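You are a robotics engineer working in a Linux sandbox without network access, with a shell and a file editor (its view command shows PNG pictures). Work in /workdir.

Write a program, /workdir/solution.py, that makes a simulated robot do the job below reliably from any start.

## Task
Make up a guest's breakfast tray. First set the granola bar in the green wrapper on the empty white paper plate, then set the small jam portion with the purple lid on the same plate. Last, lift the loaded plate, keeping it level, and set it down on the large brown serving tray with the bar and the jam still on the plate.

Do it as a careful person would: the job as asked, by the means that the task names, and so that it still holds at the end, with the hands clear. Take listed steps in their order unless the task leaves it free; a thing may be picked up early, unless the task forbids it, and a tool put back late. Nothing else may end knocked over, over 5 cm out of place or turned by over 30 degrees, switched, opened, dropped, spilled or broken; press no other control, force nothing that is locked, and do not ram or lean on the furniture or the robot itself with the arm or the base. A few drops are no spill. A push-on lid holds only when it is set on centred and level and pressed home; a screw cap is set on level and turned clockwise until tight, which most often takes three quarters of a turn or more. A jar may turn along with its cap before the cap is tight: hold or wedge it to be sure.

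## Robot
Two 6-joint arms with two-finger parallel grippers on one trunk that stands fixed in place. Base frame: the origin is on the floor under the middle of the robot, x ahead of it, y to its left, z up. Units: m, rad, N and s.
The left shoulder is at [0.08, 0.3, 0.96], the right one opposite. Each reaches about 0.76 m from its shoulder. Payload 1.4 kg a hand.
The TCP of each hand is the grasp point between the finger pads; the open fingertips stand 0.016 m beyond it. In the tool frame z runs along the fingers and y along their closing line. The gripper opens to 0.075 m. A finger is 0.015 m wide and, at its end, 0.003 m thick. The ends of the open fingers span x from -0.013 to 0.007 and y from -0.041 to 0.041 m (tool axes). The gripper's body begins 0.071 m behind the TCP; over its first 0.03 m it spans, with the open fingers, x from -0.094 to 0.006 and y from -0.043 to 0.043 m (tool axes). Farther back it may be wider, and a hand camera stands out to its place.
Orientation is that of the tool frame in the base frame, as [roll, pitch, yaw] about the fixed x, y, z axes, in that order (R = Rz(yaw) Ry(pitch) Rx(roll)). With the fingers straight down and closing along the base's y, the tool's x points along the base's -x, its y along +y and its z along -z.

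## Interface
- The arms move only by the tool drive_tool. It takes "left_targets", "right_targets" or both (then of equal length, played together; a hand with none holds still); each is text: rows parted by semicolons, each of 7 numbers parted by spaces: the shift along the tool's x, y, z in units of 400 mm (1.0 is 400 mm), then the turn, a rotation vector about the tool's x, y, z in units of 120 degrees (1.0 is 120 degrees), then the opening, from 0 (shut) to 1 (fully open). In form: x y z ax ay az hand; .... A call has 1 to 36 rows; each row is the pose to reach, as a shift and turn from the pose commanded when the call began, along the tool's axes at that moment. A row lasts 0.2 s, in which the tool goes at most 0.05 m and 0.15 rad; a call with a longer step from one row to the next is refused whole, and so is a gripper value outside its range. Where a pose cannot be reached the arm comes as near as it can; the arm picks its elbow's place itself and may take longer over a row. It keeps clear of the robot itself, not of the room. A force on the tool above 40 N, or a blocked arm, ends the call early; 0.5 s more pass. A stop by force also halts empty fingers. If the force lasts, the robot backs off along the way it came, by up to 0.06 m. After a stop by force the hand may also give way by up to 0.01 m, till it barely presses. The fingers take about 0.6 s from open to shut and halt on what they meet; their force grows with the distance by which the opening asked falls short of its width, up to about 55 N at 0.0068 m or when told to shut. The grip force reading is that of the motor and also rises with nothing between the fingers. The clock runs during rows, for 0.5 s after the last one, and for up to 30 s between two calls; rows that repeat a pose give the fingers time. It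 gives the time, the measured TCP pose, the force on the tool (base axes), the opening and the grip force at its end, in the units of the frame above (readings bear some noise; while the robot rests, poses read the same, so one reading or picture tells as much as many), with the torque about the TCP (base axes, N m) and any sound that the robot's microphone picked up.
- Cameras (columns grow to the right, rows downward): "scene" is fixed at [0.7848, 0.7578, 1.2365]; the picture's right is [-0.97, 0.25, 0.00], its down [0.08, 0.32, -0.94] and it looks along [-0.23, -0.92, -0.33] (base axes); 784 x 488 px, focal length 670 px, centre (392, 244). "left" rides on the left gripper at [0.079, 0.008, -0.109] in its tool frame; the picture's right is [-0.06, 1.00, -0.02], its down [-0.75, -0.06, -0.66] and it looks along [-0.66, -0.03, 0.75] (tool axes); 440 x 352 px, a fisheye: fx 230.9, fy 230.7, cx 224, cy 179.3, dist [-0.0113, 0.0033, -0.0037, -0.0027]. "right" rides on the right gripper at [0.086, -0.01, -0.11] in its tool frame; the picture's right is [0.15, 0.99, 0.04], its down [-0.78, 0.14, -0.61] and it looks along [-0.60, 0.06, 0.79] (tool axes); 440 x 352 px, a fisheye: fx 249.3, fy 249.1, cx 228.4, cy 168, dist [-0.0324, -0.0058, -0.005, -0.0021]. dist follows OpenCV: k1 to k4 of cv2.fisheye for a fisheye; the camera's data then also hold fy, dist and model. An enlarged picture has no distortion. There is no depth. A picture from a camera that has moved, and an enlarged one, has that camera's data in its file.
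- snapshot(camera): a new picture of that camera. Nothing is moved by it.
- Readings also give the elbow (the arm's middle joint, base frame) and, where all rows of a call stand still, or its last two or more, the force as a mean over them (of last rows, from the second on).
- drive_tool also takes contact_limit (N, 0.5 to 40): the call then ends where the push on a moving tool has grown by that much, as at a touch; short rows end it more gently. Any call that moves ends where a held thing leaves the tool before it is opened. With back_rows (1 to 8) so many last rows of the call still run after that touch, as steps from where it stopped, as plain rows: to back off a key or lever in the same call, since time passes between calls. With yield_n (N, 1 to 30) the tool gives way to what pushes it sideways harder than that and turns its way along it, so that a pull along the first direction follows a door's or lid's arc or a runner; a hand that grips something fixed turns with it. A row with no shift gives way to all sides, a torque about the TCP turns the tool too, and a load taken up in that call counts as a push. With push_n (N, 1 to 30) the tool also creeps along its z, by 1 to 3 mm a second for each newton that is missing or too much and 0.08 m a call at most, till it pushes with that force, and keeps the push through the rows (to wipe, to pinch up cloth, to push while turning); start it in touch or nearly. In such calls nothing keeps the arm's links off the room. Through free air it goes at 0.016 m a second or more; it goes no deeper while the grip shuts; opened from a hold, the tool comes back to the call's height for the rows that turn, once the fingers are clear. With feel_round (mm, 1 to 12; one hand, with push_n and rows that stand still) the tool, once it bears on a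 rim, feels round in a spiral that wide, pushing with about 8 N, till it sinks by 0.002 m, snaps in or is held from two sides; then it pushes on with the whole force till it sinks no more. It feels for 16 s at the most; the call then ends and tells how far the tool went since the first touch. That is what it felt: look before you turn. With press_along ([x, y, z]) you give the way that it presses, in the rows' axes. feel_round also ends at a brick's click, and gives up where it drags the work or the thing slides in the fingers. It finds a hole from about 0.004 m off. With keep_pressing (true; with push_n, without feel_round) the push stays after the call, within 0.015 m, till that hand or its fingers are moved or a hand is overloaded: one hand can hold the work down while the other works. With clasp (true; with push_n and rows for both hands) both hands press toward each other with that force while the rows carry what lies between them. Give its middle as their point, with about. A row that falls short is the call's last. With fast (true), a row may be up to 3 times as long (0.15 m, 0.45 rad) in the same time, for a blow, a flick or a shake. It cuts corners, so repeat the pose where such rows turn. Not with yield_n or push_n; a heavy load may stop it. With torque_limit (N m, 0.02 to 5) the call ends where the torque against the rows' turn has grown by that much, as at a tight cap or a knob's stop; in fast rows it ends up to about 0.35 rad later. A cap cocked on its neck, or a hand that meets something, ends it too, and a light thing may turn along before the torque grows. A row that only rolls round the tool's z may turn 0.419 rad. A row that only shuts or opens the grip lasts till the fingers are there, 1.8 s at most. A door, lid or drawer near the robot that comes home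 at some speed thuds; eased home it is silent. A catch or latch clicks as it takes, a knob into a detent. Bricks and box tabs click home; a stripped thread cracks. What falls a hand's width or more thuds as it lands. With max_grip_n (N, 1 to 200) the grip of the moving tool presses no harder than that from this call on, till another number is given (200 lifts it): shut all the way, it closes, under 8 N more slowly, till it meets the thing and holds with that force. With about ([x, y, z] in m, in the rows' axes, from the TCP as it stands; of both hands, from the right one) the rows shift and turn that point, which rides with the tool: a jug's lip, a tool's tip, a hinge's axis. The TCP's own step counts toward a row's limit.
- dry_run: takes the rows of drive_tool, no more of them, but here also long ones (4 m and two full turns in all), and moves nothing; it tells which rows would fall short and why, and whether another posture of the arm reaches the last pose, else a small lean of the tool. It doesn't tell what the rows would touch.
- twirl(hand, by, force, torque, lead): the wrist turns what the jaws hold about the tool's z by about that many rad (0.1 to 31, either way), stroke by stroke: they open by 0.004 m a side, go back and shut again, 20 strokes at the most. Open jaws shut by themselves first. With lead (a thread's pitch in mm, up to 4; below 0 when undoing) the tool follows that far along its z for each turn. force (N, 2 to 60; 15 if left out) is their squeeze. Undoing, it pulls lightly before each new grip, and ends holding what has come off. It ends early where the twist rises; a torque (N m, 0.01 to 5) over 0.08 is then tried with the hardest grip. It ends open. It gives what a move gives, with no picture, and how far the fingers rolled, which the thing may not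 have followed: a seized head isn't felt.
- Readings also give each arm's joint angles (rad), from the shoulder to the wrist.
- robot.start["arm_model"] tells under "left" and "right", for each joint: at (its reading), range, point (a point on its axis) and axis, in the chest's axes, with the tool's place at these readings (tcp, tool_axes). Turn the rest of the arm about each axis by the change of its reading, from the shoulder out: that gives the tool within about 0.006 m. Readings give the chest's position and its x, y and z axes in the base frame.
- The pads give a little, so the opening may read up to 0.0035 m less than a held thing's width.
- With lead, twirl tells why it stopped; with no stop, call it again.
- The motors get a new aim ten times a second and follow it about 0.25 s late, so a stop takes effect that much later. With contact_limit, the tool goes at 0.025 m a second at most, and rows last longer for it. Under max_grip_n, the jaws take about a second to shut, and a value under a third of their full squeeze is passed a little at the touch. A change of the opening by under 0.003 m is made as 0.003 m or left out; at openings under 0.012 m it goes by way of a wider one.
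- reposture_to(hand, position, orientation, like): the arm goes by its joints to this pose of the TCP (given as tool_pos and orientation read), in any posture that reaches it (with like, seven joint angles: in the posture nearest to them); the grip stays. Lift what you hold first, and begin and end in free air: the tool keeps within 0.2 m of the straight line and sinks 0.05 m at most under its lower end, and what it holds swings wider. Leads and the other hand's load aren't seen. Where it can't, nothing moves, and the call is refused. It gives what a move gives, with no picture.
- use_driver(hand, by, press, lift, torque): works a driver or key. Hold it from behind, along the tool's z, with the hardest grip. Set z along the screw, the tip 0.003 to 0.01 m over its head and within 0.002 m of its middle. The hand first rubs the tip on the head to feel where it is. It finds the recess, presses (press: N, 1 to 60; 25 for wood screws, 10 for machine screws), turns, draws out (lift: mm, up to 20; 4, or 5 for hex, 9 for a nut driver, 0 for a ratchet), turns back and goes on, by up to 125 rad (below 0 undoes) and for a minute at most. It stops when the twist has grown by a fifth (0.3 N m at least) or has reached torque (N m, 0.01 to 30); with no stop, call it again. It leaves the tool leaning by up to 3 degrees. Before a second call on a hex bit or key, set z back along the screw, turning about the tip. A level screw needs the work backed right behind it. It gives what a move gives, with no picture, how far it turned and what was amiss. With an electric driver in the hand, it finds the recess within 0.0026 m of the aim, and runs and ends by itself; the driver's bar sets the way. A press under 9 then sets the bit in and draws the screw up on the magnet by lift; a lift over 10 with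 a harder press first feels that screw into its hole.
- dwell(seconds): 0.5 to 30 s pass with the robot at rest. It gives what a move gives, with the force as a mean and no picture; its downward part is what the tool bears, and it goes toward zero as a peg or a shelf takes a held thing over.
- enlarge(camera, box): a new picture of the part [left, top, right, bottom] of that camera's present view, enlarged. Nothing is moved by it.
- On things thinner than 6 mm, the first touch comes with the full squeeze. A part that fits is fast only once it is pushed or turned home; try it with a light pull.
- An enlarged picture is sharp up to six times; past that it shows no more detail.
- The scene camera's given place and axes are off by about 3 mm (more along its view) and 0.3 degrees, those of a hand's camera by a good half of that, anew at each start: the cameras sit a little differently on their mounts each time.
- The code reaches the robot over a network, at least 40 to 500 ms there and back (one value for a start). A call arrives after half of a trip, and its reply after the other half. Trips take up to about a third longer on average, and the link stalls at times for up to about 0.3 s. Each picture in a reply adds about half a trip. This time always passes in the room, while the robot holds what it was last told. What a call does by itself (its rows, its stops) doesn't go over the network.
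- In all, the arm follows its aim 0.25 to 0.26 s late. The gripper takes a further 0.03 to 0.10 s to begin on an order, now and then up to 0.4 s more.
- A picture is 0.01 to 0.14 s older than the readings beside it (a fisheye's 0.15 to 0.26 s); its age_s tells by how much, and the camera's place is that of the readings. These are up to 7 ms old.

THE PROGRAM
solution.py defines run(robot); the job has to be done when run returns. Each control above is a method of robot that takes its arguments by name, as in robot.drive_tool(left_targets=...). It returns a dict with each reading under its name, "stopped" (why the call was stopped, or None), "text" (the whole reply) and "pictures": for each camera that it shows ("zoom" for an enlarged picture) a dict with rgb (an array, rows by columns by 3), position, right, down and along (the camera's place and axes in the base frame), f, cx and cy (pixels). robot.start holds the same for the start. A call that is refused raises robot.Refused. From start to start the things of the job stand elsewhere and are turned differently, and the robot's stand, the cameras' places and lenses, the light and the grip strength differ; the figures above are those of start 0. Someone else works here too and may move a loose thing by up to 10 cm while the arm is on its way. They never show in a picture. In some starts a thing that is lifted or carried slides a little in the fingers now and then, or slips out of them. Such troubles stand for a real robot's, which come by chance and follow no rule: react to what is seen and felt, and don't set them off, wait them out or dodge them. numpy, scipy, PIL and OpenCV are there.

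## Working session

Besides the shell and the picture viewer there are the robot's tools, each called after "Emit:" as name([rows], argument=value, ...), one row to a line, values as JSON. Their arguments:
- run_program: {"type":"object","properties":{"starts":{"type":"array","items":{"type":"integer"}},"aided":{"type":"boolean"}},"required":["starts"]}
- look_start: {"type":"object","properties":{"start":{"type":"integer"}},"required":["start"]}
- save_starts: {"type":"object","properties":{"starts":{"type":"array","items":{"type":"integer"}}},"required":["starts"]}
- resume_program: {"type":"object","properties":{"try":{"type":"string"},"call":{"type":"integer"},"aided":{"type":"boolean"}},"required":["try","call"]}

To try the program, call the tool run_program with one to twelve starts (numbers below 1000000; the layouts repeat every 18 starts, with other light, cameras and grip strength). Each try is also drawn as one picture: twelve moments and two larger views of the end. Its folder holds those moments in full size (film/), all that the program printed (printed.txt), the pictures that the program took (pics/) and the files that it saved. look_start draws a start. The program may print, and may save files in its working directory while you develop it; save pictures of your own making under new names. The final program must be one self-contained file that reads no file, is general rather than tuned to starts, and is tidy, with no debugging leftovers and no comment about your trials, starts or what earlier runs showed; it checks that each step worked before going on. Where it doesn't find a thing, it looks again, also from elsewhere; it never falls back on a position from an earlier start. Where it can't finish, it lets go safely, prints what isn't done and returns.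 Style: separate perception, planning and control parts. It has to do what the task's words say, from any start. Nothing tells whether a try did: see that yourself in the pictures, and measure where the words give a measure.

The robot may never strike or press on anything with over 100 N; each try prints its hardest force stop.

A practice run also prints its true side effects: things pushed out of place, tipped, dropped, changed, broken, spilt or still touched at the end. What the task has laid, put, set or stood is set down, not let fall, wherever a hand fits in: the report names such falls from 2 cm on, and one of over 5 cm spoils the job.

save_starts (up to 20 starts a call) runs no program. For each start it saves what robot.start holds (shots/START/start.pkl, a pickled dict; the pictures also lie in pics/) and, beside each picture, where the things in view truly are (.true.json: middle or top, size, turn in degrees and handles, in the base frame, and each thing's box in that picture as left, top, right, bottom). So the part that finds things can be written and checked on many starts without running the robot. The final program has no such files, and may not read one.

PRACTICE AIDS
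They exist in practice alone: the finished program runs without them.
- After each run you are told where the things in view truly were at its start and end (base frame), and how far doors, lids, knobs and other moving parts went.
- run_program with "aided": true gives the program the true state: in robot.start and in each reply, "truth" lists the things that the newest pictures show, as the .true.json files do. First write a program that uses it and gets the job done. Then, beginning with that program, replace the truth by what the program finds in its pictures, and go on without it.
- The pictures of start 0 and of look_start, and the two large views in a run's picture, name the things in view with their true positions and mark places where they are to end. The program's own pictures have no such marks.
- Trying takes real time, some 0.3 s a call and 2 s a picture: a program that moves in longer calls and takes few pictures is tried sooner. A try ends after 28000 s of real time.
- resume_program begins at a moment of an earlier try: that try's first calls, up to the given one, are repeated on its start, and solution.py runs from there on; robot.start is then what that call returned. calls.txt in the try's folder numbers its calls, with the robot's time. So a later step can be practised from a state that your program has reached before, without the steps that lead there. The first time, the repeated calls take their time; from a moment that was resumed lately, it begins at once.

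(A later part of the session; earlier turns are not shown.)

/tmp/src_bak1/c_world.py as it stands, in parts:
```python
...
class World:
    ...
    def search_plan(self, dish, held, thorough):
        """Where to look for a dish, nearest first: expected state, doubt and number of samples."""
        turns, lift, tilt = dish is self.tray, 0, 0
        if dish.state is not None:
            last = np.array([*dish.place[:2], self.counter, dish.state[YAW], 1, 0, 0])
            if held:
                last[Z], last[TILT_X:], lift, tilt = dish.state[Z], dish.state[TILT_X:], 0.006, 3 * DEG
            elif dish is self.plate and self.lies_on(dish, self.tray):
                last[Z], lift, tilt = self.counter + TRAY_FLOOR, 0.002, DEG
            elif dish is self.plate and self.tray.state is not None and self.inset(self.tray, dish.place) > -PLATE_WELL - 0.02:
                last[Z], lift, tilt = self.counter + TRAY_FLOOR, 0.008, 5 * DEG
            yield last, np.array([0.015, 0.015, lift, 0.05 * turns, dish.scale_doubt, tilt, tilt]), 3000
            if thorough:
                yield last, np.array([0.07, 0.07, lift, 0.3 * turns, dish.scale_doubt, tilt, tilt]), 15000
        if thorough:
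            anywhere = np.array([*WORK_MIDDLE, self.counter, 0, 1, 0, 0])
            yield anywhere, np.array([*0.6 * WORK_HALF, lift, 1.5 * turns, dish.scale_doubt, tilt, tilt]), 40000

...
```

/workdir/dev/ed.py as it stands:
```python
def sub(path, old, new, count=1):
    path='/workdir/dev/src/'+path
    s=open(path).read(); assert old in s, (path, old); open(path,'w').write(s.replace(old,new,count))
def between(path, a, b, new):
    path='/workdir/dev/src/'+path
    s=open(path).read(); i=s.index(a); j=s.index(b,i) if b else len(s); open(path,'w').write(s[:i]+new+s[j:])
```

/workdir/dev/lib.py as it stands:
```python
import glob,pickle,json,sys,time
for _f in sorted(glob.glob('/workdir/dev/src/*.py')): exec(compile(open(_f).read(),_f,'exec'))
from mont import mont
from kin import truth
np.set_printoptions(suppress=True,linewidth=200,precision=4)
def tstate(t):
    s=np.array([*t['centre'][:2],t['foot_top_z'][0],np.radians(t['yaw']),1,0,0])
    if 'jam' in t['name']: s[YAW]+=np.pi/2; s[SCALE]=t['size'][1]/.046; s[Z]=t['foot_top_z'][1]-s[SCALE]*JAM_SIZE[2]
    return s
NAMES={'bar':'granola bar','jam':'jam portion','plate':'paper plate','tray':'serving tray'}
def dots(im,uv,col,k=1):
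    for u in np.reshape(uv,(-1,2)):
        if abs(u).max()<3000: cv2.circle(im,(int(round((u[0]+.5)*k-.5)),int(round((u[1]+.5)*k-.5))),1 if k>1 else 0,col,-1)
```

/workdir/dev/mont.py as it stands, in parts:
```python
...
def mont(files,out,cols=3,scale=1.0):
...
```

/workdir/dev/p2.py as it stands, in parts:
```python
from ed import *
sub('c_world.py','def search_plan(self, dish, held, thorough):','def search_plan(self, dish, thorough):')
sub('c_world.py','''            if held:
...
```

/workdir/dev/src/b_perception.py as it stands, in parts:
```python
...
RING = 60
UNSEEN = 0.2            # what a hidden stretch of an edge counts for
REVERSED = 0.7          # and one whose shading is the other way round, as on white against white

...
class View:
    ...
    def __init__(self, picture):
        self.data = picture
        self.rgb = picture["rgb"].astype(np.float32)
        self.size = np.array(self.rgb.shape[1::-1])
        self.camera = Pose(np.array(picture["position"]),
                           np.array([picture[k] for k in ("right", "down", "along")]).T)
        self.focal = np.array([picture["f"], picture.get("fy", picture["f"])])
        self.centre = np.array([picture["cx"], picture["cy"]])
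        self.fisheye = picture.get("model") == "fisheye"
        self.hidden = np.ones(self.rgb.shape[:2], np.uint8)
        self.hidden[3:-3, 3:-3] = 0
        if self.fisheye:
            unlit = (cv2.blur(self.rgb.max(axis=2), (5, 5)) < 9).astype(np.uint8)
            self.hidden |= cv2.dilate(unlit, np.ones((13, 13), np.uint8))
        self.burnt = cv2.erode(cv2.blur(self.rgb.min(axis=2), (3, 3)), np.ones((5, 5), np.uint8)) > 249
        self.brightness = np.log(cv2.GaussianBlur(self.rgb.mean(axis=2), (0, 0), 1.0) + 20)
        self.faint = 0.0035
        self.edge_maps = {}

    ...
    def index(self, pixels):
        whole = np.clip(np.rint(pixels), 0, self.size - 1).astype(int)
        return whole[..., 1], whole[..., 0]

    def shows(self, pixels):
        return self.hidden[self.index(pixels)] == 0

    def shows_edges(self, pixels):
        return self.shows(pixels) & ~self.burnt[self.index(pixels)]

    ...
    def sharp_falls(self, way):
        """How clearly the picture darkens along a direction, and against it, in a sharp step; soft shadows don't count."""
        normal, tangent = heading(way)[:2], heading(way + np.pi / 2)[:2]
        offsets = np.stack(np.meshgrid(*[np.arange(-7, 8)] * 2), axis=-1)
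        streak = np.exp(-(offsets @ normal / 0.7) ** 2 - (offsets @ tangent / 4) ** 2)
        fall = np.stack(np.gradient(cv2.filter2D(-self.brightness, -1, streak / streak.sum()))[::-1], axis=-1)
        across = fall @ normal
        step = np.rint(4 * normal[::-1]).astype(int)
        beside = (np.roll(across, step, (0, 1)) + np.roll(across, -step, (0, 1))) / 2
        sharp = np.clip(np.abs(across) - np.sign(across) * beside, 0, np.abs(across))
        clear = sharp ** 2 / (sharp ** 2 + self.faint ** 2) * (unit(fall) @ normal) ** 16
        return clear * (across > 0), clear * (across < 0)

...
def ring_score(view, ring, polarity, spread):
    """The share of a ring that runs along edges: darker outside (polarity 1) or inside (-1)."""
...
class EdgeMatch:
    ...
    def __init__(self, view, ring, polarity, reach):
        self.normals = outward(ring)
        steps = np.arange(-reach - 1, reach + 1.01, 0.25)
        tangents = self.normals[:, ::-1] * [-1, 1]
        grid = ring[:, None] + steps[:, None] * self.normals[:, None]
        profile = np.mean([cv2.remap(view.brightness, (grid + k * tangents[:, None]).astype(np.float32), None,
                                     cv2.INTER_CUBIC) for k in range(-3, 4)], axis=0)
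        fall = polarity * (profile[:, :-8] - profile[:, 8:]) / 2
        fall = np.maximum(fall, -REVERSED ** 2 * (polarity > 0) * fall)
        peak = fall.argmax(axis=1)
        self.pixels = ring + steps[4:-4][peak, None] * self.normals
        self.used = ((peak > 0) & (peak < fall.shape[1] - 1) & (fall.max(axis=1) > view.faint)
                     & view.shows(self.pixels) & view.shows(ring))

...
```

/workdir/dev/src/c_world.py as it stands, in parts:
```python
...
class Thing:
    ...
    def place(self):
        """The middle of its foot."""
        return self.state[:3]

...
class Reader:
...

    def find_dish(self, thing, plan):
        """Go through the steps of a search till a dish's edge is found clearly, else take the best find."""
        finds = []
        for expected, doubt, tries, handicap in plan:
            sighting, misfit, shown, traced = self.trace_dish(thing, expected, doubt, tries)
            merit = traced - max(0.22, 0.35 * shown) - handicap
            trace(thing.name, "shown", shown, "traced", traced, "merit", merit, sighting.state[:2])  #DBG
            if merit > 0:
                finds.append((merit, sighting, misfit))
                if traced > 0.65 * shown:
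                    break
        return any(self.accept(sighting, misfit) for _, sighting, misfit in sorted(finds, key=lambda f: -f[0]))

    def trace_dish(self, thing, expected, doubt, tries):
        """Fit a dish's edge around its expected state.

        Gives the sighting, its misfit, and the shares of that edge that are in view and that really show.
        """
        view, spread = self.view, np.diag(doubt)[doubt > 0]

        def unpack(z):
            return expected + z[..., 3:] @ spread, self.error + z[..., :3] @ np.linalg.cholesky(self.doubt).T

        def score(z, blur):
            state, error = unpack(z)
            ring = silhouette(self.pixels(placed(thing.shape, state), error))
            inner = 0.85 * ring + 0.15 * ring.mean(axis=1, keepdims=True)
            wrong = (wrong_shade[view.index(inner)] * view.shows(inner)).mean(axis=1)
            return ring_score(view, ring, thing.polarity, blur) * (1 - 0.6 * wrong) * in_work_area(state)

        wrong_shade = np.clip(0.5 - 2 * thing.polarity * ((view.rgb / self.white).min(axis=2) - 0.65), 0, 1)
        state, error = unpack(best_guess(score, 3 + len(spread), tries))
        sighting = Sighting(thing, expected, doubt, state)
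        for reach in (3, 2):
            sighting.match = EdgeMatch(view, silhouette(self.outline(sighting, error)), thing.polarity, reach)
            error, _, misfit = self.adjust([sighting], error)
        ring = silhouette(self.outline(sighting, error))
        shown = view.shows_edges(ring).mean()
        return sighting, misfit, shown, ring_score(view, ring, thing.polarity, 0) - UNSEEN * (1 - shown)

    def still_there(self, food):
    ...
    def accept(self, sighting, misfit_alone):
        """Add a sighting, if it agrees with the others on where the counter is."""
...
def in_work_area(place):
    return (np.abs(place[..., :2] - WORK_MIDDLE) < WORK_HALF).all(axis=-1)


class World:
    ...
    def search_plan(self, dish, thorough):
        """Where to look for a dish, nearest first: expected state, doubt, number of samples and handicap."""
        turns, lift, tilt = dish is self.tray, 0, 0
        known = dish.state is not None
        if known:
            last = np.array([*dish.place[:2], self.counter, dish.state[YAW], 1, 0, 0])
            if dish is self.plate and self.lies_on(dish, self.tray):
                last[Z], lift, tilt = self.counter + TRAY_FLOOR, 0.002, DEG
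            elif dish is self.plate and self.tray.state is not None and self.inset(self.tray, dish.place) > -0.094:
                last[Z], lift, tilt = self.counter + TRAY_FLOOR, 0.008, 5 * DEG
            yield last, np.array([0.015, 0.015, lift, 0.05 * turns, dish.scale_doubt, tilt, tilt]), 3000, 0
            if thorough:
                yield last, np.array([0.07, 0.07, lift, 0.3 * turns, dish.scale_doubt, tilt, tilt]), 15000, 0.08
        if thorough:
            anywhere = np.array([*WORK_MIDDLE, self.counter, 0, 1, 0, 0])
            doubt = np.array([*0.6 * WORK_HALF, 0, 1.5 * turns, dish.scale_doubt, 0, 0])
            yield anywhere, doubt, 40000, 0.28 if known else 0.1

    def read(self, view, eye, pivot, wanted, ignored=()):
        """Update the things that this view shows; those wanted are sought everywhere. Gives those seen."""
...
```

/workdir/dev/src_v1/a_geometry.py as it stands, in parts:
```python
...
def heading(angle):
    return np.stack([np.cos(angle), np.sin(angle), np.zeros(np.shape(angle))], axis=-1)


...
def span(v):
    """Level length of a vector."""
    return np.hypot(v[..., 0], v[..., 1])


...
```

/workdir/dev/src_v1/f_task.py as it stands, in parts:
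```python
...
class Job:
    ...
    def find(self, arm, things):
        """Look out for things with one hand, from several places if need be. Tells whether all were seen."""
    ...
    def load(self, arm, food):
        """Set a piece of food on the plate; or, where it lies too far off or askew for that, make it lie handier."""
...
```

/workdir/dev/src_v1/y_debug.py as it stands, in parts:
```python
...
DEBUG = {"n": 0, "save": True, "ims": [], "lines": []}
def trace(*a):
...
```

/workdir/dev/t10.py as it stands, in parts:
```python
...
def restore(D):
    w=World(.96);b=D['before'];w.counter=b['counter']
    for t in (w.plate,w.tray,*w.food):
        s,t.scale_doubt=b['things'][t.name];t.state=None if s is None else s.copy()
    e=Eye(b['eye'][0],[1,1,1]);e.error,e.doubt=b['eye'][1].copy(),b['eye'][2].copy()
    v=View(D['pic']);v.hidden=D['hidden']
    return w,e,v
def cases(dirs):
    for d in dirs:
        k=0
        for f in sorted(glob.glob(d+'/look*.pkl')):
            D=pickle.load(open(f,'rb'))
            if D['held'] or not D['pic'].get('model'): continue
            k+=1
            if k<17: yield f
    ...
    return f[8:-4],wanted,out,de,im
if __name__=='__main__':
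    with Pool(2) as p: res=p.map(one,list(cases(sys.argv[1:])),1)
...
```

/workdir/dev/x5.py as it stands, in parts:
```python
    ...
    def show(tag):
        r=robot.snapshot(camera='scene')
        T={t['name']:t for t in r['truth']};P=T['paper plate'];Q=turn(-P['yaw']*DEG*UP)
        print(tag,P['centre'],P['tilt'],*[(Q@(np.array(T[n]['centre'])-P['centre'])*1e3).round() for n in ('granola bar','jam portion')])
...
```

View /workdir/dev/m1.png

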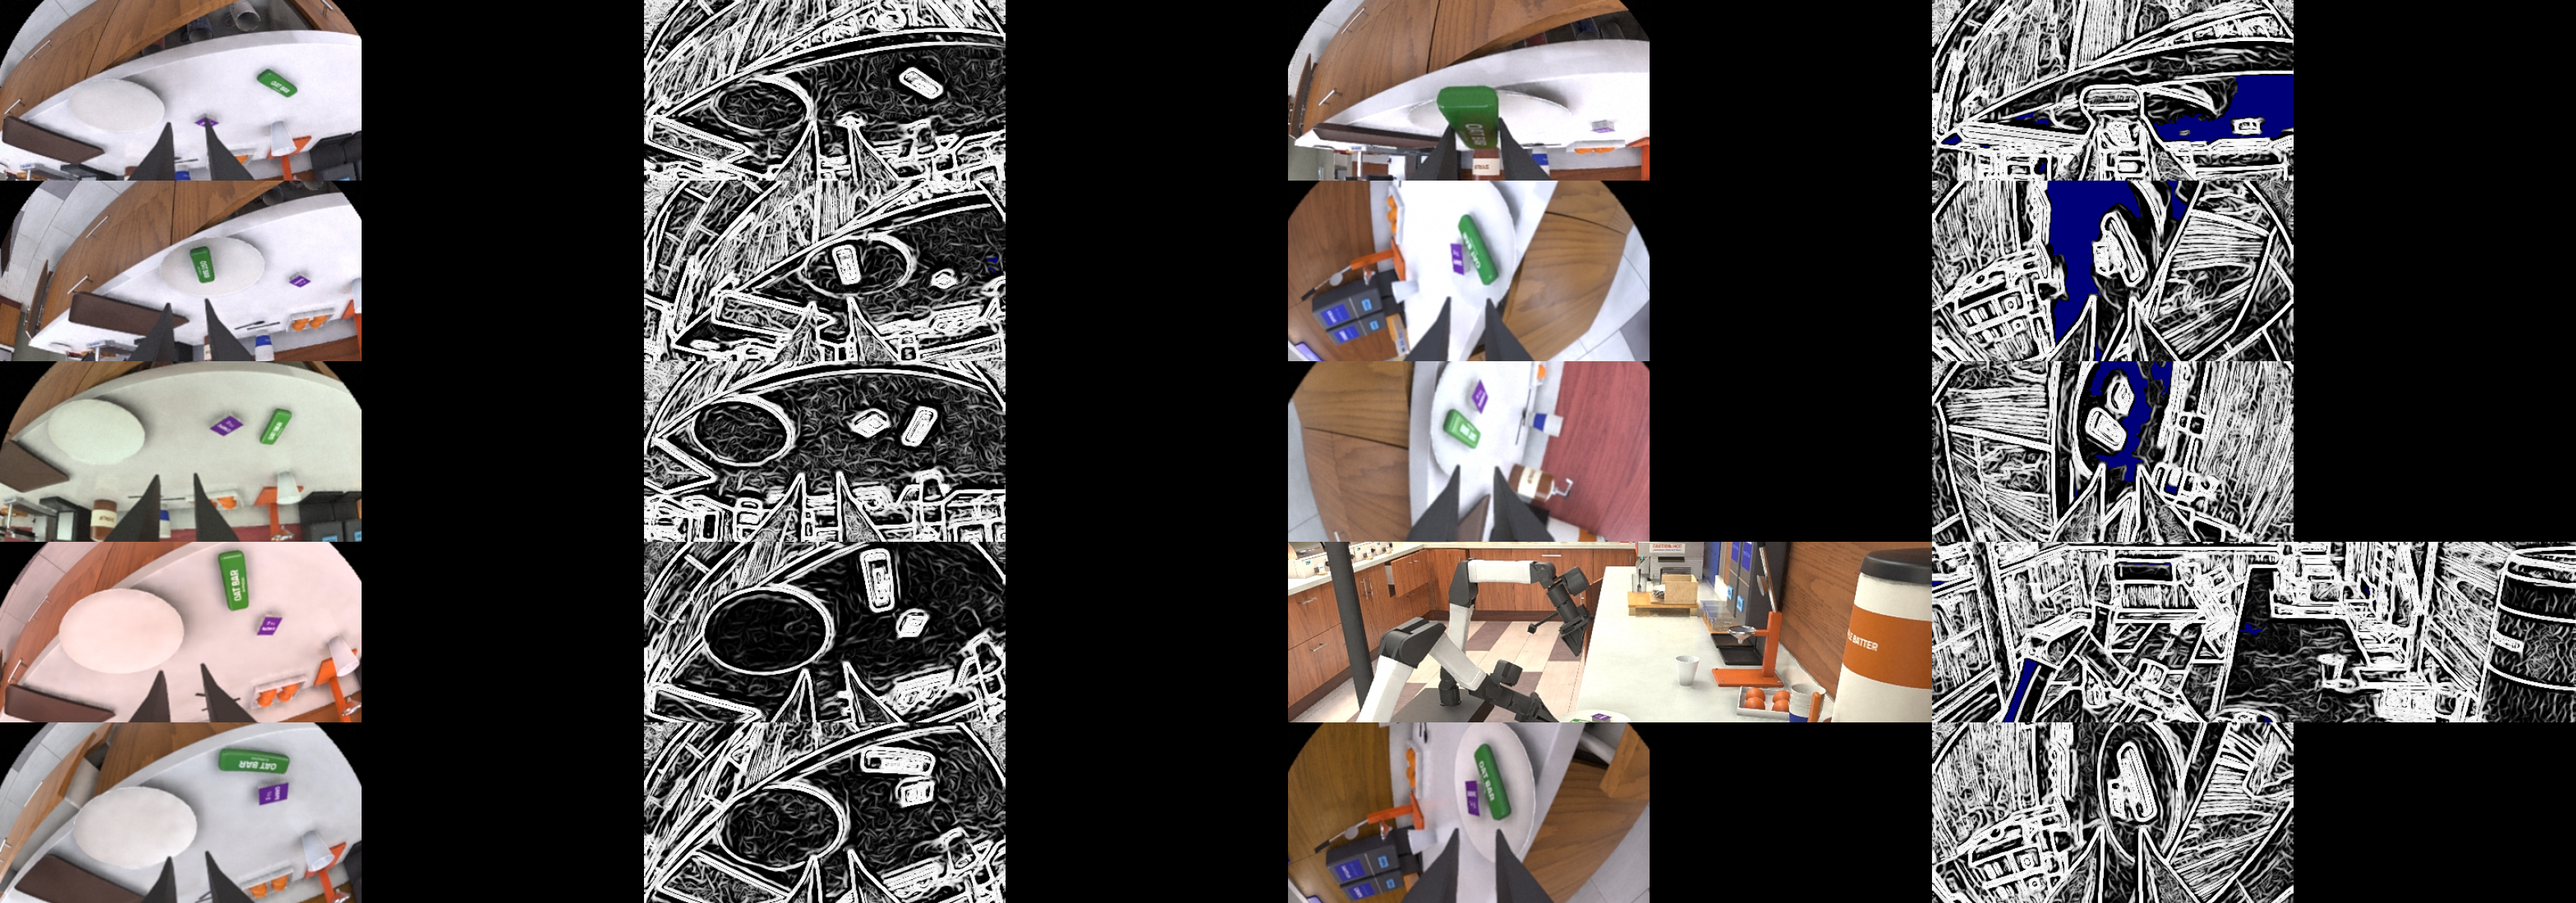

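```bash
cd /workdir/dev && cat > e4.py <<'EOF'
from ed import *
sub('b_perception.py','''        self.faint = 0.0035
''','')
sub('b_perception.py','''REVERSED = 0.7''','''FAINT = 0.003           # the change of brightness, as a share per pixel, at which an edge on white begins to count
REVERSED = 0.7''')
sub('b_perception.py','''        clear = sharp ** 2 / (sharp ** 2 + self.faint ** 2)''','''        faint = FAINT * np.exp(3 * np.clip(np.quantile(self.brightness, 0.95) - self.brightness, 0, 0.7))
        clear = sharp ** 2 / (sharp ** 2 + faint ** 2)''')
sub('b_perception.py','view.faint','FAINT')
sub('b_perception.py','''UNSEEN = 0.2            # what a hidden stretch of an edge counts for
''','')
sub('b_perception.py','''REVERSED = 0.7''','''UNSEEN = 0.2            # what a hidden stretch of an edge counts for
REVERSED = 0.7''')
EOF
python3 e4.py; time python3 t10.py ../runs/016_start23 ../runs/028_start{62,96,86,24} ../runs/014_start{0,3} ../runs/015_start15
```

```text
016_start23/look02 True [(1.0, 0.45, 3), (1.0, 0.47, 10)] [  0.7  -0.7 -10.5]
016_start23/look06 True [(0.47, 0.12, 293), (0.45, 0.14, 299)] [-1.5  2.6 -6.1]
016_start23/look07 True [(0.95, 0.43, 57), (0.95, 0.42, 61)] [-1.5  0.2  1.7]
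016_start23/look09 True [(0.88, 0.43, 2), (0.88, 0.41, 0)] [-0.4 -0.1  1. ]
016_start23/look11 True [(0.68, 0.36, 1), (0.68, 0.36, 1)] [-0.4  0.7 -0.6]
016_start23/look12 True [(0.88, 0.43, 0), (0.88, 0.43, 0)] [ 0.4 -0.1  0.4]
016_start23/look13 True [(0.88, 0.46, 12), (0.65, 0.14, 12)] [ 1.1 -3.1 -1.3]
016_start23/look15 True [(0.47, 0.24, 1), (0.48, 0.24, 2)] [-0.3 -0.  -3.3]
016_start23/look16 True [(0.67, 0.29, 10), (0.65, 0.3, 11)] [ 0.4  0.7 -2.8]
016_start23/look17 True [(0.5, 0.21, None), (0.53, 0.21, None)] [0. 0. 0.]
016_start23/look19 True [(0.4, 0.22, 6), (0.6, 0.28, 21)] [-0.   0.1 -3.9]
028_start62/look02 True [(0.92, 0.66, 20), (0.92, 0.66, 20)] [  3.7   3.1 -16.5]
028_start62/look06 True [(0.72, 0.51, 24), (0.53, 0.12, 24)] [ 1.8 -2.3 -2.1]
028_start62/look14 True [(0.75, 0.56, 22), (0.73, 0.5, 29)] [-2.2 -0.2 -8. ]
028_start86/look02 True [(1.0, 0.54, 15), (1.0, 0.55, 19)] [ 2.9 -0.6 -1.8]
028_start86/look09 True [(0.78, 0.41, 4), (0.52, 0.09, None)] [-0.3 -0.1 -3.7]
028_start86/look11 True [(1.0, 0.56, 12), (1.0, 0.53, 14)] [ -0.1   0.5 -12.9]
014_start0/look04 True [(0.77, 0.55, 22), (0.77, 0.54, 22)] [ 2.3 -0.7 -5.9]
014_start0/look05 True [(0.75, 0.48, 3), (0.35, 0.16, None)] [-0.   0.2  0.9]
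014_start3/look02 True [(1.0, 0.61, 9), (1.0, 0.57, 11)] [ 2.2  1.6 19.2]
014_start3/look04 True [(0.73, 0.38, 10), (0.65, 0.16, 306)] [-1.4 -2.1  0.3]
014_start3/look07 True [(0.77, 0.39, 6), (0.48, 0.19, 213)] [0.9 0.9 0.7]
014_start3/look09 True [(1.0, 0.58, 16), (1.0, 0.59, 19)] [ 0.5  2.1 21.7]
014_start3/look12 True [(0.82, 0.45, 0), (0.98, 0.36, 214)] [-0.4  0.2  0.2]
015_start15/look02 True [(0.9, 0.6, 4), (0.88, 0.5, 16)] [ 2.4 -2.3  1.6]
101 25
real	1m8.921s
user	2m5.930s
sys	0m8.470s
```

View /workdir/dev/m1.png

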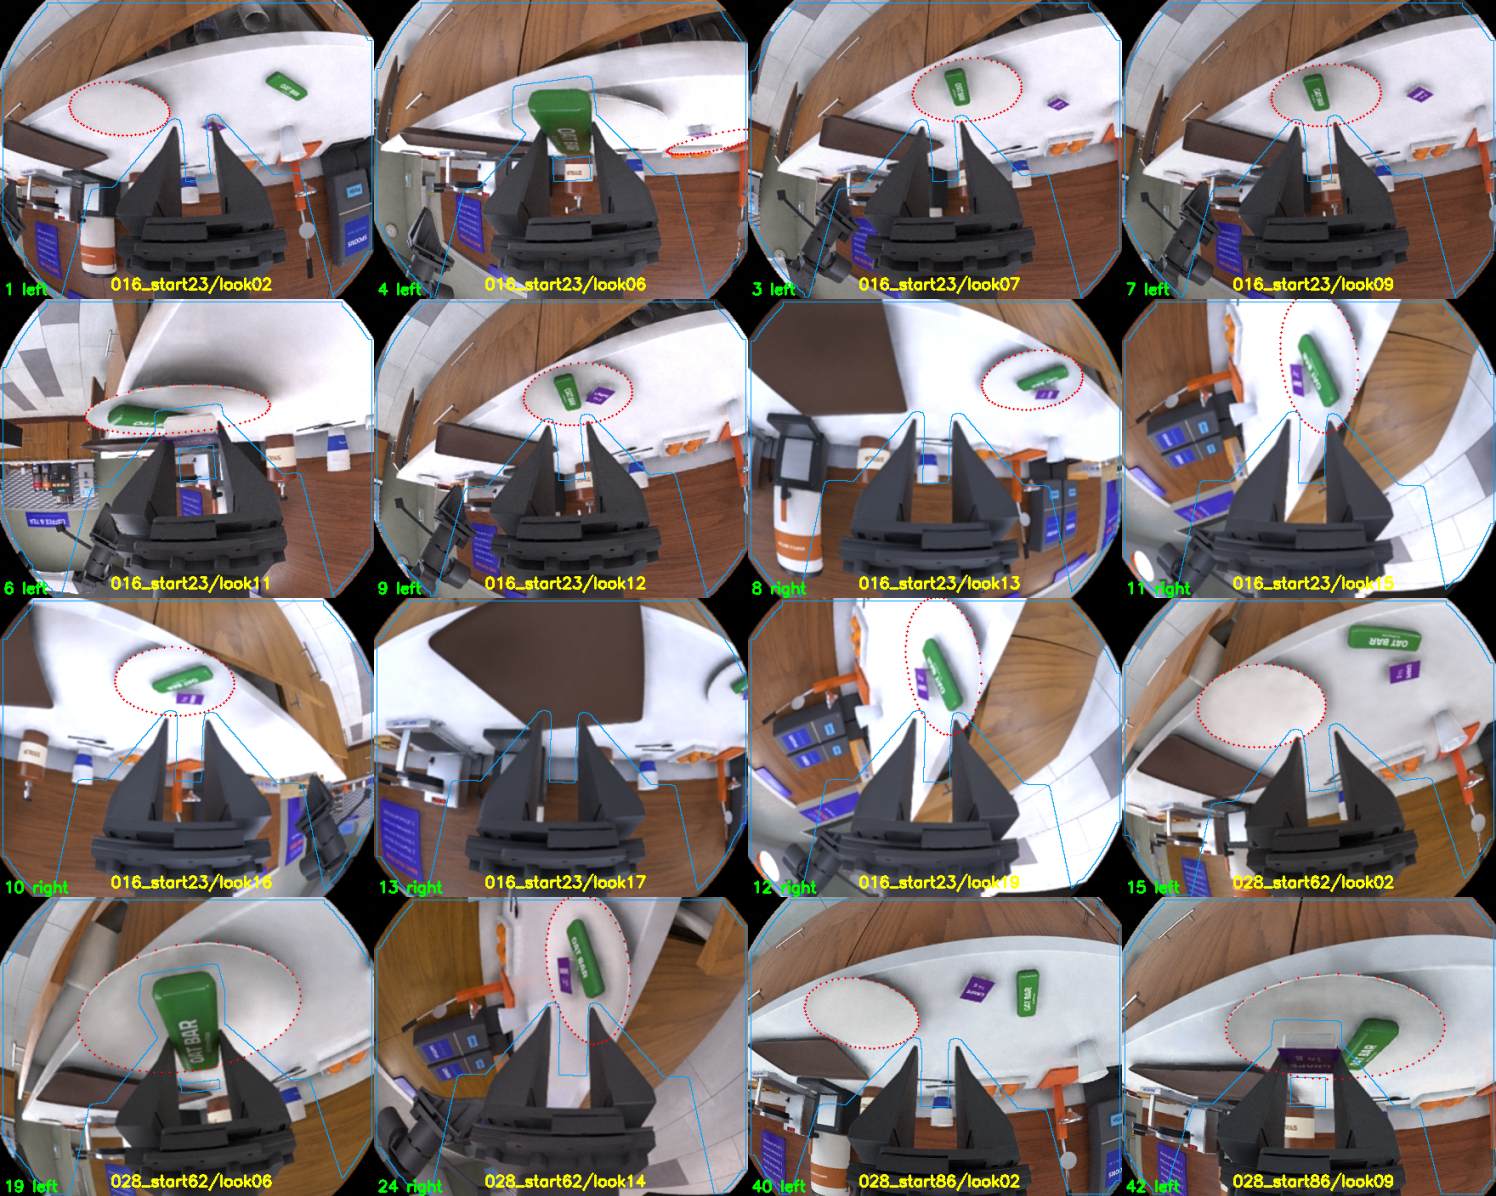

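```bash
cd /workdir/dev && cat > e4.py <<'EOF'
from ed import *
between('c_world.py','    def find_dish(','    def trace_dish','''    def find_dish(self, thing, plan):
        """Go through the steps of a search till a dish's edge is found clearly, else take the best find.

        The farther a find lies from where the dish was, the clearer it has to be.
        """
        finds = []
        for expected, doubt, tries in plan:
            sighting, misfit, shown, traced = self.trace_dish(thing, expected, doubt, tries)
            moved = 0.11 if thing.state is None else span(sighting.state - thing.state)
            merit = traced - max(0.18, 0.35 * shown) - np.interp(moved, [0.02, 0.11, 0.16], [0, 0.08, 0.3])
            trace(thing.name, "shown", shown, "traced", traced, "merit", merit, sighting.state[:2])  #DBG
            if merit > 0:
                finds.append((merit, sighting, misfit))
                if traced > 0.6 * shown:
                    break
        return any(self.accept(sighting, misfit) for _, sighting, misfit in sorted(finds, key=lambda f: -f[0]))

''')
sub('c_world.py','expected state, doubt, number of samples and handicap.','expected state, doubt and number of samples.')
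sub('c_world.py',', 3000, 0\n',', 3000\n')
sub('c_world.py',', 15000, 0.08\n',', 25000\n')
sub('c_world.py',', 40000, 0.28 if known else 0.1\n',', 40000\n')
sub('c_world.py','''        known = dish.state is not None
        if known:
''','''        if dish.state is not None:
''')
EOF
python3 e4.py; cat > t12.py <<'EOF'
# shifted-prior success rate
from t10 import *
import t10
def two(f):
    D=pickle.load(open(f,'rb'))
    if 'plate' not in D['wanted']: return None
    rng=np.random.default_rng(sum(map(ord,f))*7);out=[]
    for mode in (0,1):
        w,e,v0=restore(D);v=v if mode else v0;DEBUG['lines'].clear();ref=w.plate.place.copy()
        if mode: w.plate.state[:3]+=rng.uniform(.05,.1)*heading(rng.uniform(0,7))
        seen=w.read(v,e,D['pivot'],[w.plate],w.food);t=DEBUG['lines'][0].split()
        out.append((w.plate.place.copy() if seen else None,float(t[2]),float(t[4]),span(w.plate.place-ref)))
        im=DEBUG['ims'][-1];cv2.putText(im,f[8:-4],(130,340),0,.6,(0,255,255),2);out.append(im)
    return f[8:-4],*out,[l for l in DEBUG['lines'] if 'shown' in l]
if __name__=='__main__':
    with Pool(2) as p: res=[r for r in p.map(two,list(cases(sys.argv[1:])),1) if r]
    bad=[]
    for f,a,ia,b,ib,l in res:
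        if a[0] is None or a[3]>.03: print('A',f,np.array(a[1:]));bad.append(ia)
        elif b[0] is None or span(a[0]-b[0])>.012: print('B',f,np.array(a[1:]),None if b[0] is None else span(a[0]-b[0]).round(3),[x[6:] for x in l]);bad.append(ib)
    print(len(res),len(bad),np.quantile([r[1][2]/max(r[1][1],.01) for r in res],[0,.02,.1,.5]))
    if bad: mont(bad[:16],'m1.png',4,.85)
EOF
ls -d ../runs/01[456]_* ../runs/028* | tr '\n' ' '; time python3 t12.py ../runs/01[46]_start* ../runs/028_start*
```

```text
../runs/014_start0 ../runs/014_start3 ../runs/014_start4 ../runs/014_start6 ../runs/014_start7 ../runs/014_start8 ../runs/015_start10 ../runs/015_start11 ../runs/015_start12 ../runs/015_start13 ../runs/015_start14 ../runs/015_start15 ../runs/015_start16 ../runs/015_start17 ../runs/015_start9 ../runs/016_start19 ../runs/016_start20 ../runs/016_start23 ../runs/016_start27 ../runs/016_start28 ../runs/016_start29 ../runs/016_start30 ../runs/016_start31 ../runs/016_start32 ../runs/016_start33 ../runs/016_start34 ../runs/016_start35 ../runs/028_start24 ../runs/028_start62 ../runs/028_start73 ../runs/028_start75 ../runs/028_start86 ../runs/028_start96 B 014_start0/look04 [0.7667 0.5526 0.0223] None ['shown 0.5333 traced 0.1971 merit -0.005668 [ 0.6022 -0.0232]', 'shown 0.6167 traced 0.4017 merit -0.1141 [0.6597 0.1933]', 'shown 1 traced 0.5708 merit -0.07915 [0.8983 0.1875]']
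B 014_start3/look04 [0.7333 0.3847 0.0105] None ['shown 0.6833 traced 0.277 merit -0.01841 [0.5917 0.0577]', 'shown 1 traced 0.2727 merit -0.3773 [0.8204 0.1668]', 'shown 0.6667 traced 0.385 merit -0.1484 [ 0.5596 -0.4842]']
B 014_start3/look12 [0.8167 0.4477 0.001 ] None ['shown 0.75 traced 0.292 merit -0.0009209 [0.5704 0.0486]', 'shown 0.8167 traced 0.4776 merit -0.1083 [0.7657 0.1718]', 'shown 0.7667 traced 0.4498 merit -0.1185 [0.7702 0.1866]']
B 014_start4/look14 [1.     0.7495 0.0199] 0.015 ['shown 1 traced 0.7489 merit 0.3601 [0.5974 0.0505]']
B 016_start19/look07 [0.75   0.6581 0.0008] 0.081 ['shown 0.6167 traced 0.3703 merit 0.1545 [0.5703 0.0136]']
A 016_start23/look06 [0.4667 0.1184 0.    ]
A 016_start23/look07 [0.95   0.4327 0.0584]
B 016_start23/look17 [0.5    0.2063 0.0137] None ['shown 0.5 traced 0.2001 merit -0.01761 [ 0.6073 -0.0196]', 'shown 0.5 traced 0.2021 merit -0.02058 [ 0.6121 -0.0109]', 'shown 0.5 traced 0.1988 merit -0.0242 [ 0.6124 -0.0103]']
B 016_start23/look19 [0.4    0.2224 0.0073] None ['shown 0.4167 traced 0.1386 merit -0.07346 [0.6416 0.0744]', 'shown 0.4667 traced 0.2324 merit -0.002019 [ 0.6064 -0.0214]', 'shown 0.75 traced 0.2721 merit -0.2904 [0.9309 0.2058]']
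B 016_start27/look12 [1.    0.859 0.019] 0.019 ['shown 1 traced 0.6228 merit 0.2037 [0.566  0.0505]']
B 016_start28/look10 [0.7833 0.5071 0.0049] 0.073 ['shown 0.5167 traced 0.21 merit 0.02388 [0.6022 0.0214]', 'shown 0.75 traced 0.4 merit -0.1625 [0.7984 0.1858]', 'shown 1 traced 0.457 merit -0.193 [0.8911 0.2123]']
B 016_start28/look12 [1.     0.7816 0.0055] 0.013 ['shown 1 traced 0.7809 merit 0.4117 [0.5476 0.0009]']
B 016_start31/look07 [0.7167 0.6219 0.0119] 0.012 ['shown 0.7167 traced 0.4572 merit 0.1607 [0.5948 0.0834]']
B 016_start33/look04 [0.7667 0.6243 0.0067] 0.114 ['shown 0.65 traced 0.2639 merit 0.02286 [0.7091 0.0985]', 'shown 1 traced 0.4666 merit -0.1834 [0.8954 0.1512]', 'shown 1 traced 0.4581 merit -0.1919 [0.9339 0.1725]']
B 016_start34/look04 [0.7833 0.6117 0.0056] 0.053 ['shown 0.55 traced 0.3309 merit 0.1242 [0.6532 0.0476]']
B 016_start34/look09 [1.     0.8224 0.0077] 0.016 ['shown 1 traced 0.8187 merit 0.4505 [0.6121 0.0268]']
B 016_start35/look12 [0.5833 0.4989 0.0031] None ['shown 0.9 traced 0.2619 merit -0.07849 [0.7279 0.1813]', 'shown 1 traced 0.3513 merit -0.2411 [0.8183 0.2373]', 'shown 1 traced 0.3561 merit -0.2504 [0.8207 0.2394]']
B 028_start62/look12 [0.8333 0.57   0.0101] 0.033 ['shown 0.8333 traced 0.51 merit 0.2104 [0.6216 0.1505]']
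B 028_start75/look14 [0.3167 0.2495 0.008 ] None ['shown 0.5333 traced 0.08962 merit -0.09705 [ 0.6269 -0.0392]', 'shown 1 traced 0.3328 merit -0.3172 [0.9019 0.0309]', 'shown 1 traced 0.3551 merit -0.2949 [0.9605 0.0836]']
A 028_start75/look16 [0.2667 0.1599 0.    ]
241 20 [0.2537 0.4799 0.6178 0.8457]
real	1m52.386s
user	3m28.446s
sys	0m10.158s
```

View /workdir/dev/m1.png

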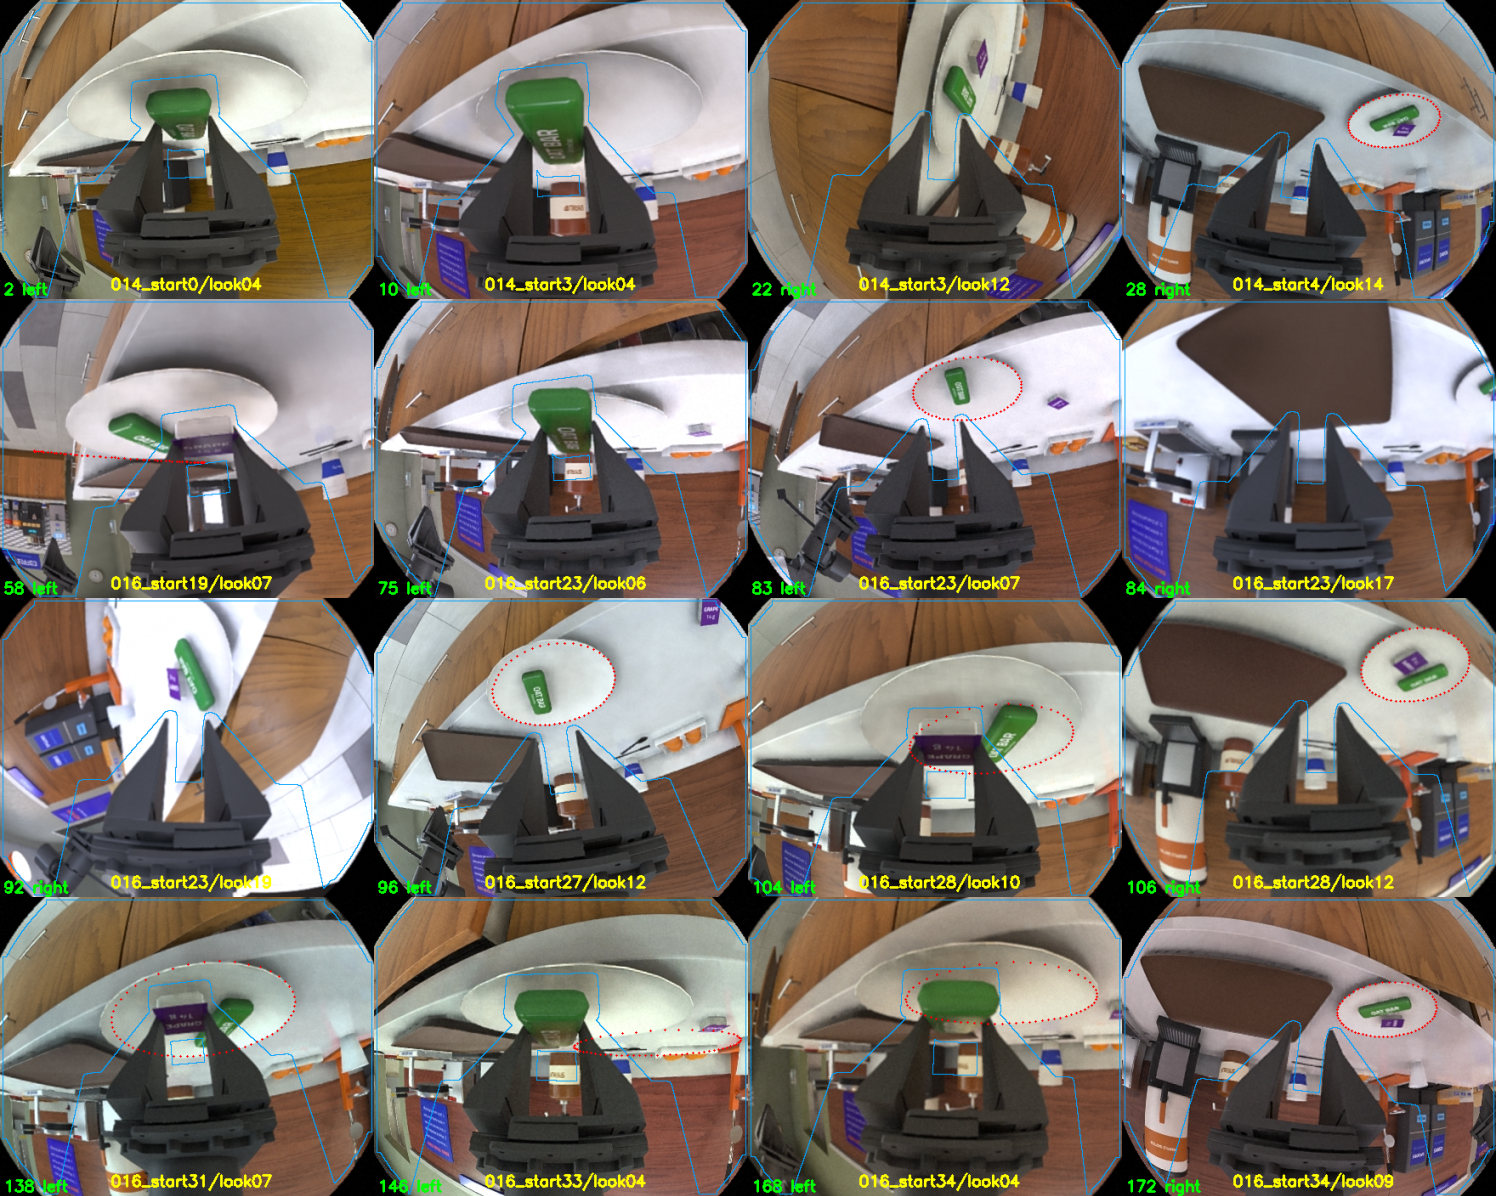

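```bash
cd /workdir/dev && grep -n "0.6 \* shown\|def score" -A1 src/c_world.py && cat > e4.py <<'EOF'
from ed import *
sub('c_world.py','traced > 0.6 * shown','traced > 0.7 * shown')
sub('c_world.py','''            inner = 0.85 * ring + 0.15 * ring.mean(axis=1, keepdims=True)
            wrong = (wrong_shade[view.index(inner)] * view.shows(inner)).mean(axis=1)
            return ring_score(view, ring, thing.polarity, blur) * (1 - 0.6 * wrong) * in_work_area(state)
''','''            spokes = ring - ring.mean(axis=1, keepdims=True)
            inner, radii = ring - 0.15 * spokes, span(spokes)
            wrong = (wrong_shade[view.index(inner)] * view.shows(inner)).mean(axis=1)
            not_edge_on = np.interp(radii.min(axis=1) / radii.max(axis=1), [0.05, 0.2], [0, 1])
            return ring_score(view, ring, thing.polarity, blur) * (1 - 0.6 * wrong) * not_edge_on * in_work_area(state)
''')
EOF
python3 e4.py; time python3 t12.py ../runs/01[46]_start* ../runs/028_start* | cut -c1-260
```

```text
114:                if traced > 0.6 * shown:
115-                    break
--
128:        def score(z, blur):
129-            state, error = unpack(z)
B 014_start3/look04 [0.7333 0.3847 0.0105] None ['shown 0.6833 traced 0.277 merit -0.01841 [0.5917 0.0577]', 'shown 1 traced 0.409 merit -0.241 [0.8647 0.195 ]', 'shown 0.8 traced 0.381 merit -0.199 [0.8558 0.222 ]']
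B 014_start3/look12 [0.8167 0.4477 0.001 ] None ['shown 0.75 traced 0.292 merit -0.0009209 [0.5704 0.0486]', 'shown 0.8167 traced 0.4768 merit -0.1091 [0.7635 0.172 ]', 'shown 0.9 traced 0.4989 merit -0.1161 [0.7827 0.167 ]']
B 014_start4/look14 [1.     0.7495 0.0199] 0.015 ['shown 1 traced 0.7489 merit 0.3601 [0.5974 0.0505]']
A 016_start23/look06 [0.4667 0.1184 0.    ]
A 016_start23/look07 [0.95   0.4327 0.0584]
B 016_start23/look17 [0.5    0.2063 0.0137] None ['shown 0.5 traced 0.2001 merit -0.01761 [ 0.6073 -0.0196]', 'shown 0.5 traced 0.2021 merit -0.02058 [ 0.6121 -0.0109]', 'shown 0.5 traced 0.1988 merit -0.0242 [ 0.6124 -0.0103]']
B 016_start23/look19 [0.4    0.2224 0.0073] None ['shown 0.4167 traced 0.1386 merit -0.07346 [0.6416 0.0744]', 'shown 0.4667 traced 0.2324 merit -0.002019 [ 0.6064 -0.0214]', 'shown 0.8 traced 0.3158 merit -0.2642 [0.9306 0.2175]']
B 016_start28/look10 [0.7833 0.5071 0.005 ] 0.073 ['shown 0.5167 traced 0.21 merit 0.02388 [0.6022 0.0214]', 'shown 0.75 traced 0.4029 merit -0.1596 [0.798  0.1864]', 'shown 0.7667 traced 0.4008 merit -0.1675 [0.8065 0.1912]']
B 016_start28/look12 [1.     0.7816 0.0055] 0.013 ['shown 1 traced 0.7809 merit 0.4117 [0.5476 0.0009]']
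B 016_start34/look09 [1.     0.8224 0.0077] 0.016 ['shown 1 traced 0.8201 merit 0.4518 [0.6123 0.027 ]']
B 016_start35/look12 [0.5833 0.4989 0.0031] None ['shown 0.9 traced 0.2619 merit -0.07849 [0.7279 0.1813]', 'shown 1 traced 0.336 merit -0.2102 [0.8079 0.2328]', 'shown 1 traced 0.2949 merit -0.2928 [0.8138 0.2402]']
B 028_start75/look14 [0.3167 0.2495 0.008 ] None ['shown 0.5333 traced 0.08962 merit -0.09705 [ 0.6269 -0.0392]', 'shown 1 traced 0.3315 merit -0.3185 [0.9138 0.0264]', 'shown 1 traced 0.343 merit -0.307 [0.9335 0.022 ]']
A 028_start75/look16 [0.2667 0.1599 0.    ]
241 13 [0.2537 0.4799 0.6178 0.8457]
real	2m34.852s
user	4m39.118s
sys	0m23.514s
```

```bash
cd /workdir/dev && cat > e4.py <<'EOF'
from ed import *
sub('c_world.py','''        shown = view.shows_edges(ring).mean()
        return sighting, misfit, shown, ring_score(view, ring, thing.polarity, 0) - UNSEEN * (1 - shown)
''','''        traced = ring_score(view, ring, thing.polarity, 0) - UNSEEN * (1 - view.shows(ring).mean())
        return sighting, misfit, view.shows_edges(ring).mean(), traced
''')
sub('c_world.py','max(0.18, 0.35 * shown)','max(0.22, 0.35 * shown)')
sub('c_world.py','the shares of that edge that are in view and that really show.','the shares of that edge that could show and that do.')
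EOF
python3 e4.py; time python3 t10.py ../runs/016_start23 ../runs/028_start{75,62,96,86,24} ../runs/014_start{0,3} ../runs/015_start15; cat t9.py
```

```text
016_start23/look02 True [(1.0, 0.45, 3), (1.0, 0.47, 10)] [ -0.   -0.5 -14.6]
016_start23/look06 True [(0.47, 0.18, None), (0.45, 0.19, None)] [0. 0. 0.]
016_start23/look07 True [(0.95, 0.43, 58), (0.95, 0.42, 58)] [-1.5  0.   2.2]
016_start23/look09 True [(0.88, 0.43, 2), (0.88, 0.41, 0)] [-0.4 -0.1  1. ]
016_start23/look12 True [(0.88, 0.43, 0), (0.88, 0.43, 0)] [ 0.4 -0.1  0.4]
016_start23/look16 True [(0.67, 0.35, 6), (0.65, 0.36, 6)] [ 1.3  0.3 -1.5]
016_start23/look17 True [(0.5, 0.21, None), (0.53, 0.21, None)] [0. 0. 0.]
016_start23/look19 True [(0.4, 0.3, 6), (0.6, 0.34, 21)] [-0.   0.1 -3.9]
028_start75/look02 True [(1.0, 0.68, 14), (1.0, 0.64, 14)] [ 1.1  1.6 15.9]
028_start75/look07 True [(0.6, 0.37, 16), (0.57, 0.33, 27)] [-0.4 -0.9  1.6]
028_start75/look16 True [(0.27, 0.19, None), (0.25, 0.21, None)] [0. 0. 0.]
028_start75/look19 True [(0.65, 0.4, 5), (0.82, 0.3, 95)] [0.1 0.3 2.9]
028_start62/look02 True [(0.92, 0.66, 20), (0.92, 0.66, 20)] [  3.7   3.1 -16.5]
028_start62/look06 True [(0.72, 0.51, 24), (0.53, 0.12, 24)] [ 1.8 -2.3 -2.1]
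028_start62/look14 True [(0.75, 0.56, 22), (0.73, 0.5, 20)] [-2.2 -0.2 -8. ]
028_start86/look02 True [(1.0, 0.54, 16), (1.0, 0.55, 16)] [ 2.8 -0.7 -2.4]
028_start86/look09 True [(0.78, 0.41, 4), (0.52, 0.09, None)] [-0.3 -0.1 -3.7]
028_start86/look11 True [(1.0, 0.56, 12), (1.0, 0.53, 13)] [ -0.1   0.5 -12.9]
014_start0/look04 True [(0.77, 0.55, 22), (0.77, 0.38, 22)] [ 2.2 -0.7 -5.9]
014_start3/look02 True [(1.0, 0.61, 9), (1.0, 0.57, 10)] [ 2.2  1.6 19.2]
014_start3/look04 True [(0.73, 0.38, 10), (0.65, 0.16, None)] [-1.4 -2.1  0.3]
014_start3/look07 True [(0.77, 0.39, 6), (0.77, 0.38, 6)] [-0.1  0.2  1.2]
014_start3/look09 True [(1.0, 0.58, 16), (1.0, 0.59, 19)] [ 0.5  2.1 22.5]
014_start3/look12 True [(0.82, 0.45, 0), (0.82, 0.44, 1)] [-0.4  0.2  0.2]
117 24
# survey on all saved starts
import os; os.environ['OMP_NUM_THREADS']=os.environ['OPENBLAS_NUM_THREADS']='1'
from lib import *
from multiprocessing import Pool
DEBUG['save']=False; cv2.setNumThreads(1)
class R:
    def __init__(s,n): s.start=pickle.load(open(f'../shots/{n}/start.pkl','rb'))
    def snapshot(s,camera): return s.start
def one(n):
    r=R(n);j=Job(r);DEBUG['lines'].clear();j.survey();w=j.world
    T=json.load(open(f'../shots/{n}/pics/000_scene.true.json'));T=T['things'] if isinstance(T,dict) and 'things' in T else T
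    T={t['name']:t for t in T}
    m=r.start['pictures']['scene']['rgb'].min(2)
    e={k:(None if getattr(w,k).state is None else int(1e3*span(getattr(w,k).place-T[v]['centre']))) if v in T else '-' for k,v in NAMES.items()}
    tr=[l.split()[4] for l in DEBUG['lines'] if l.startswith('plate shown')]
    dz=int(1e3*(w.counter-T['serving tray']['foot_top_z'][0]))
    return n,round(float((m>248).sum()/max((m>170).sum(),1)),2),int(np.percentile(m,85)),e,tr,dz,[T[v]['tilt'] for v in NAMES.values() if v in T]
if __name__=='__main__':
    ns=[int(a) for a in sys.argv[1:]] or sorted(int(d) for d in os.listdir('../shots'))
    with Pool(2) as p: res=p.map(one,ns)
    for r in res:
        if any(v is None or v!='-' and v>25 for v in r[3].values()) or abs(r[5])>14 or max(r[6])>3: print(r)
    print('bright',[(r[0],r[1],r[4][0]) for r in sorted(res,key=lambda r:-r[1])[:14]])
    print('dark',[(r[0],r[2],r[4][0]) for r in sorted(res,key=lambda r:r[2])[:8]])
    print('low trace',[(r[0],r[4][0]) for r in sorted(res,key=lambda r:float(r[4][0]))[:10]])
real	1m42.344s
user	3m1.253s
sys	0m16.123s
```

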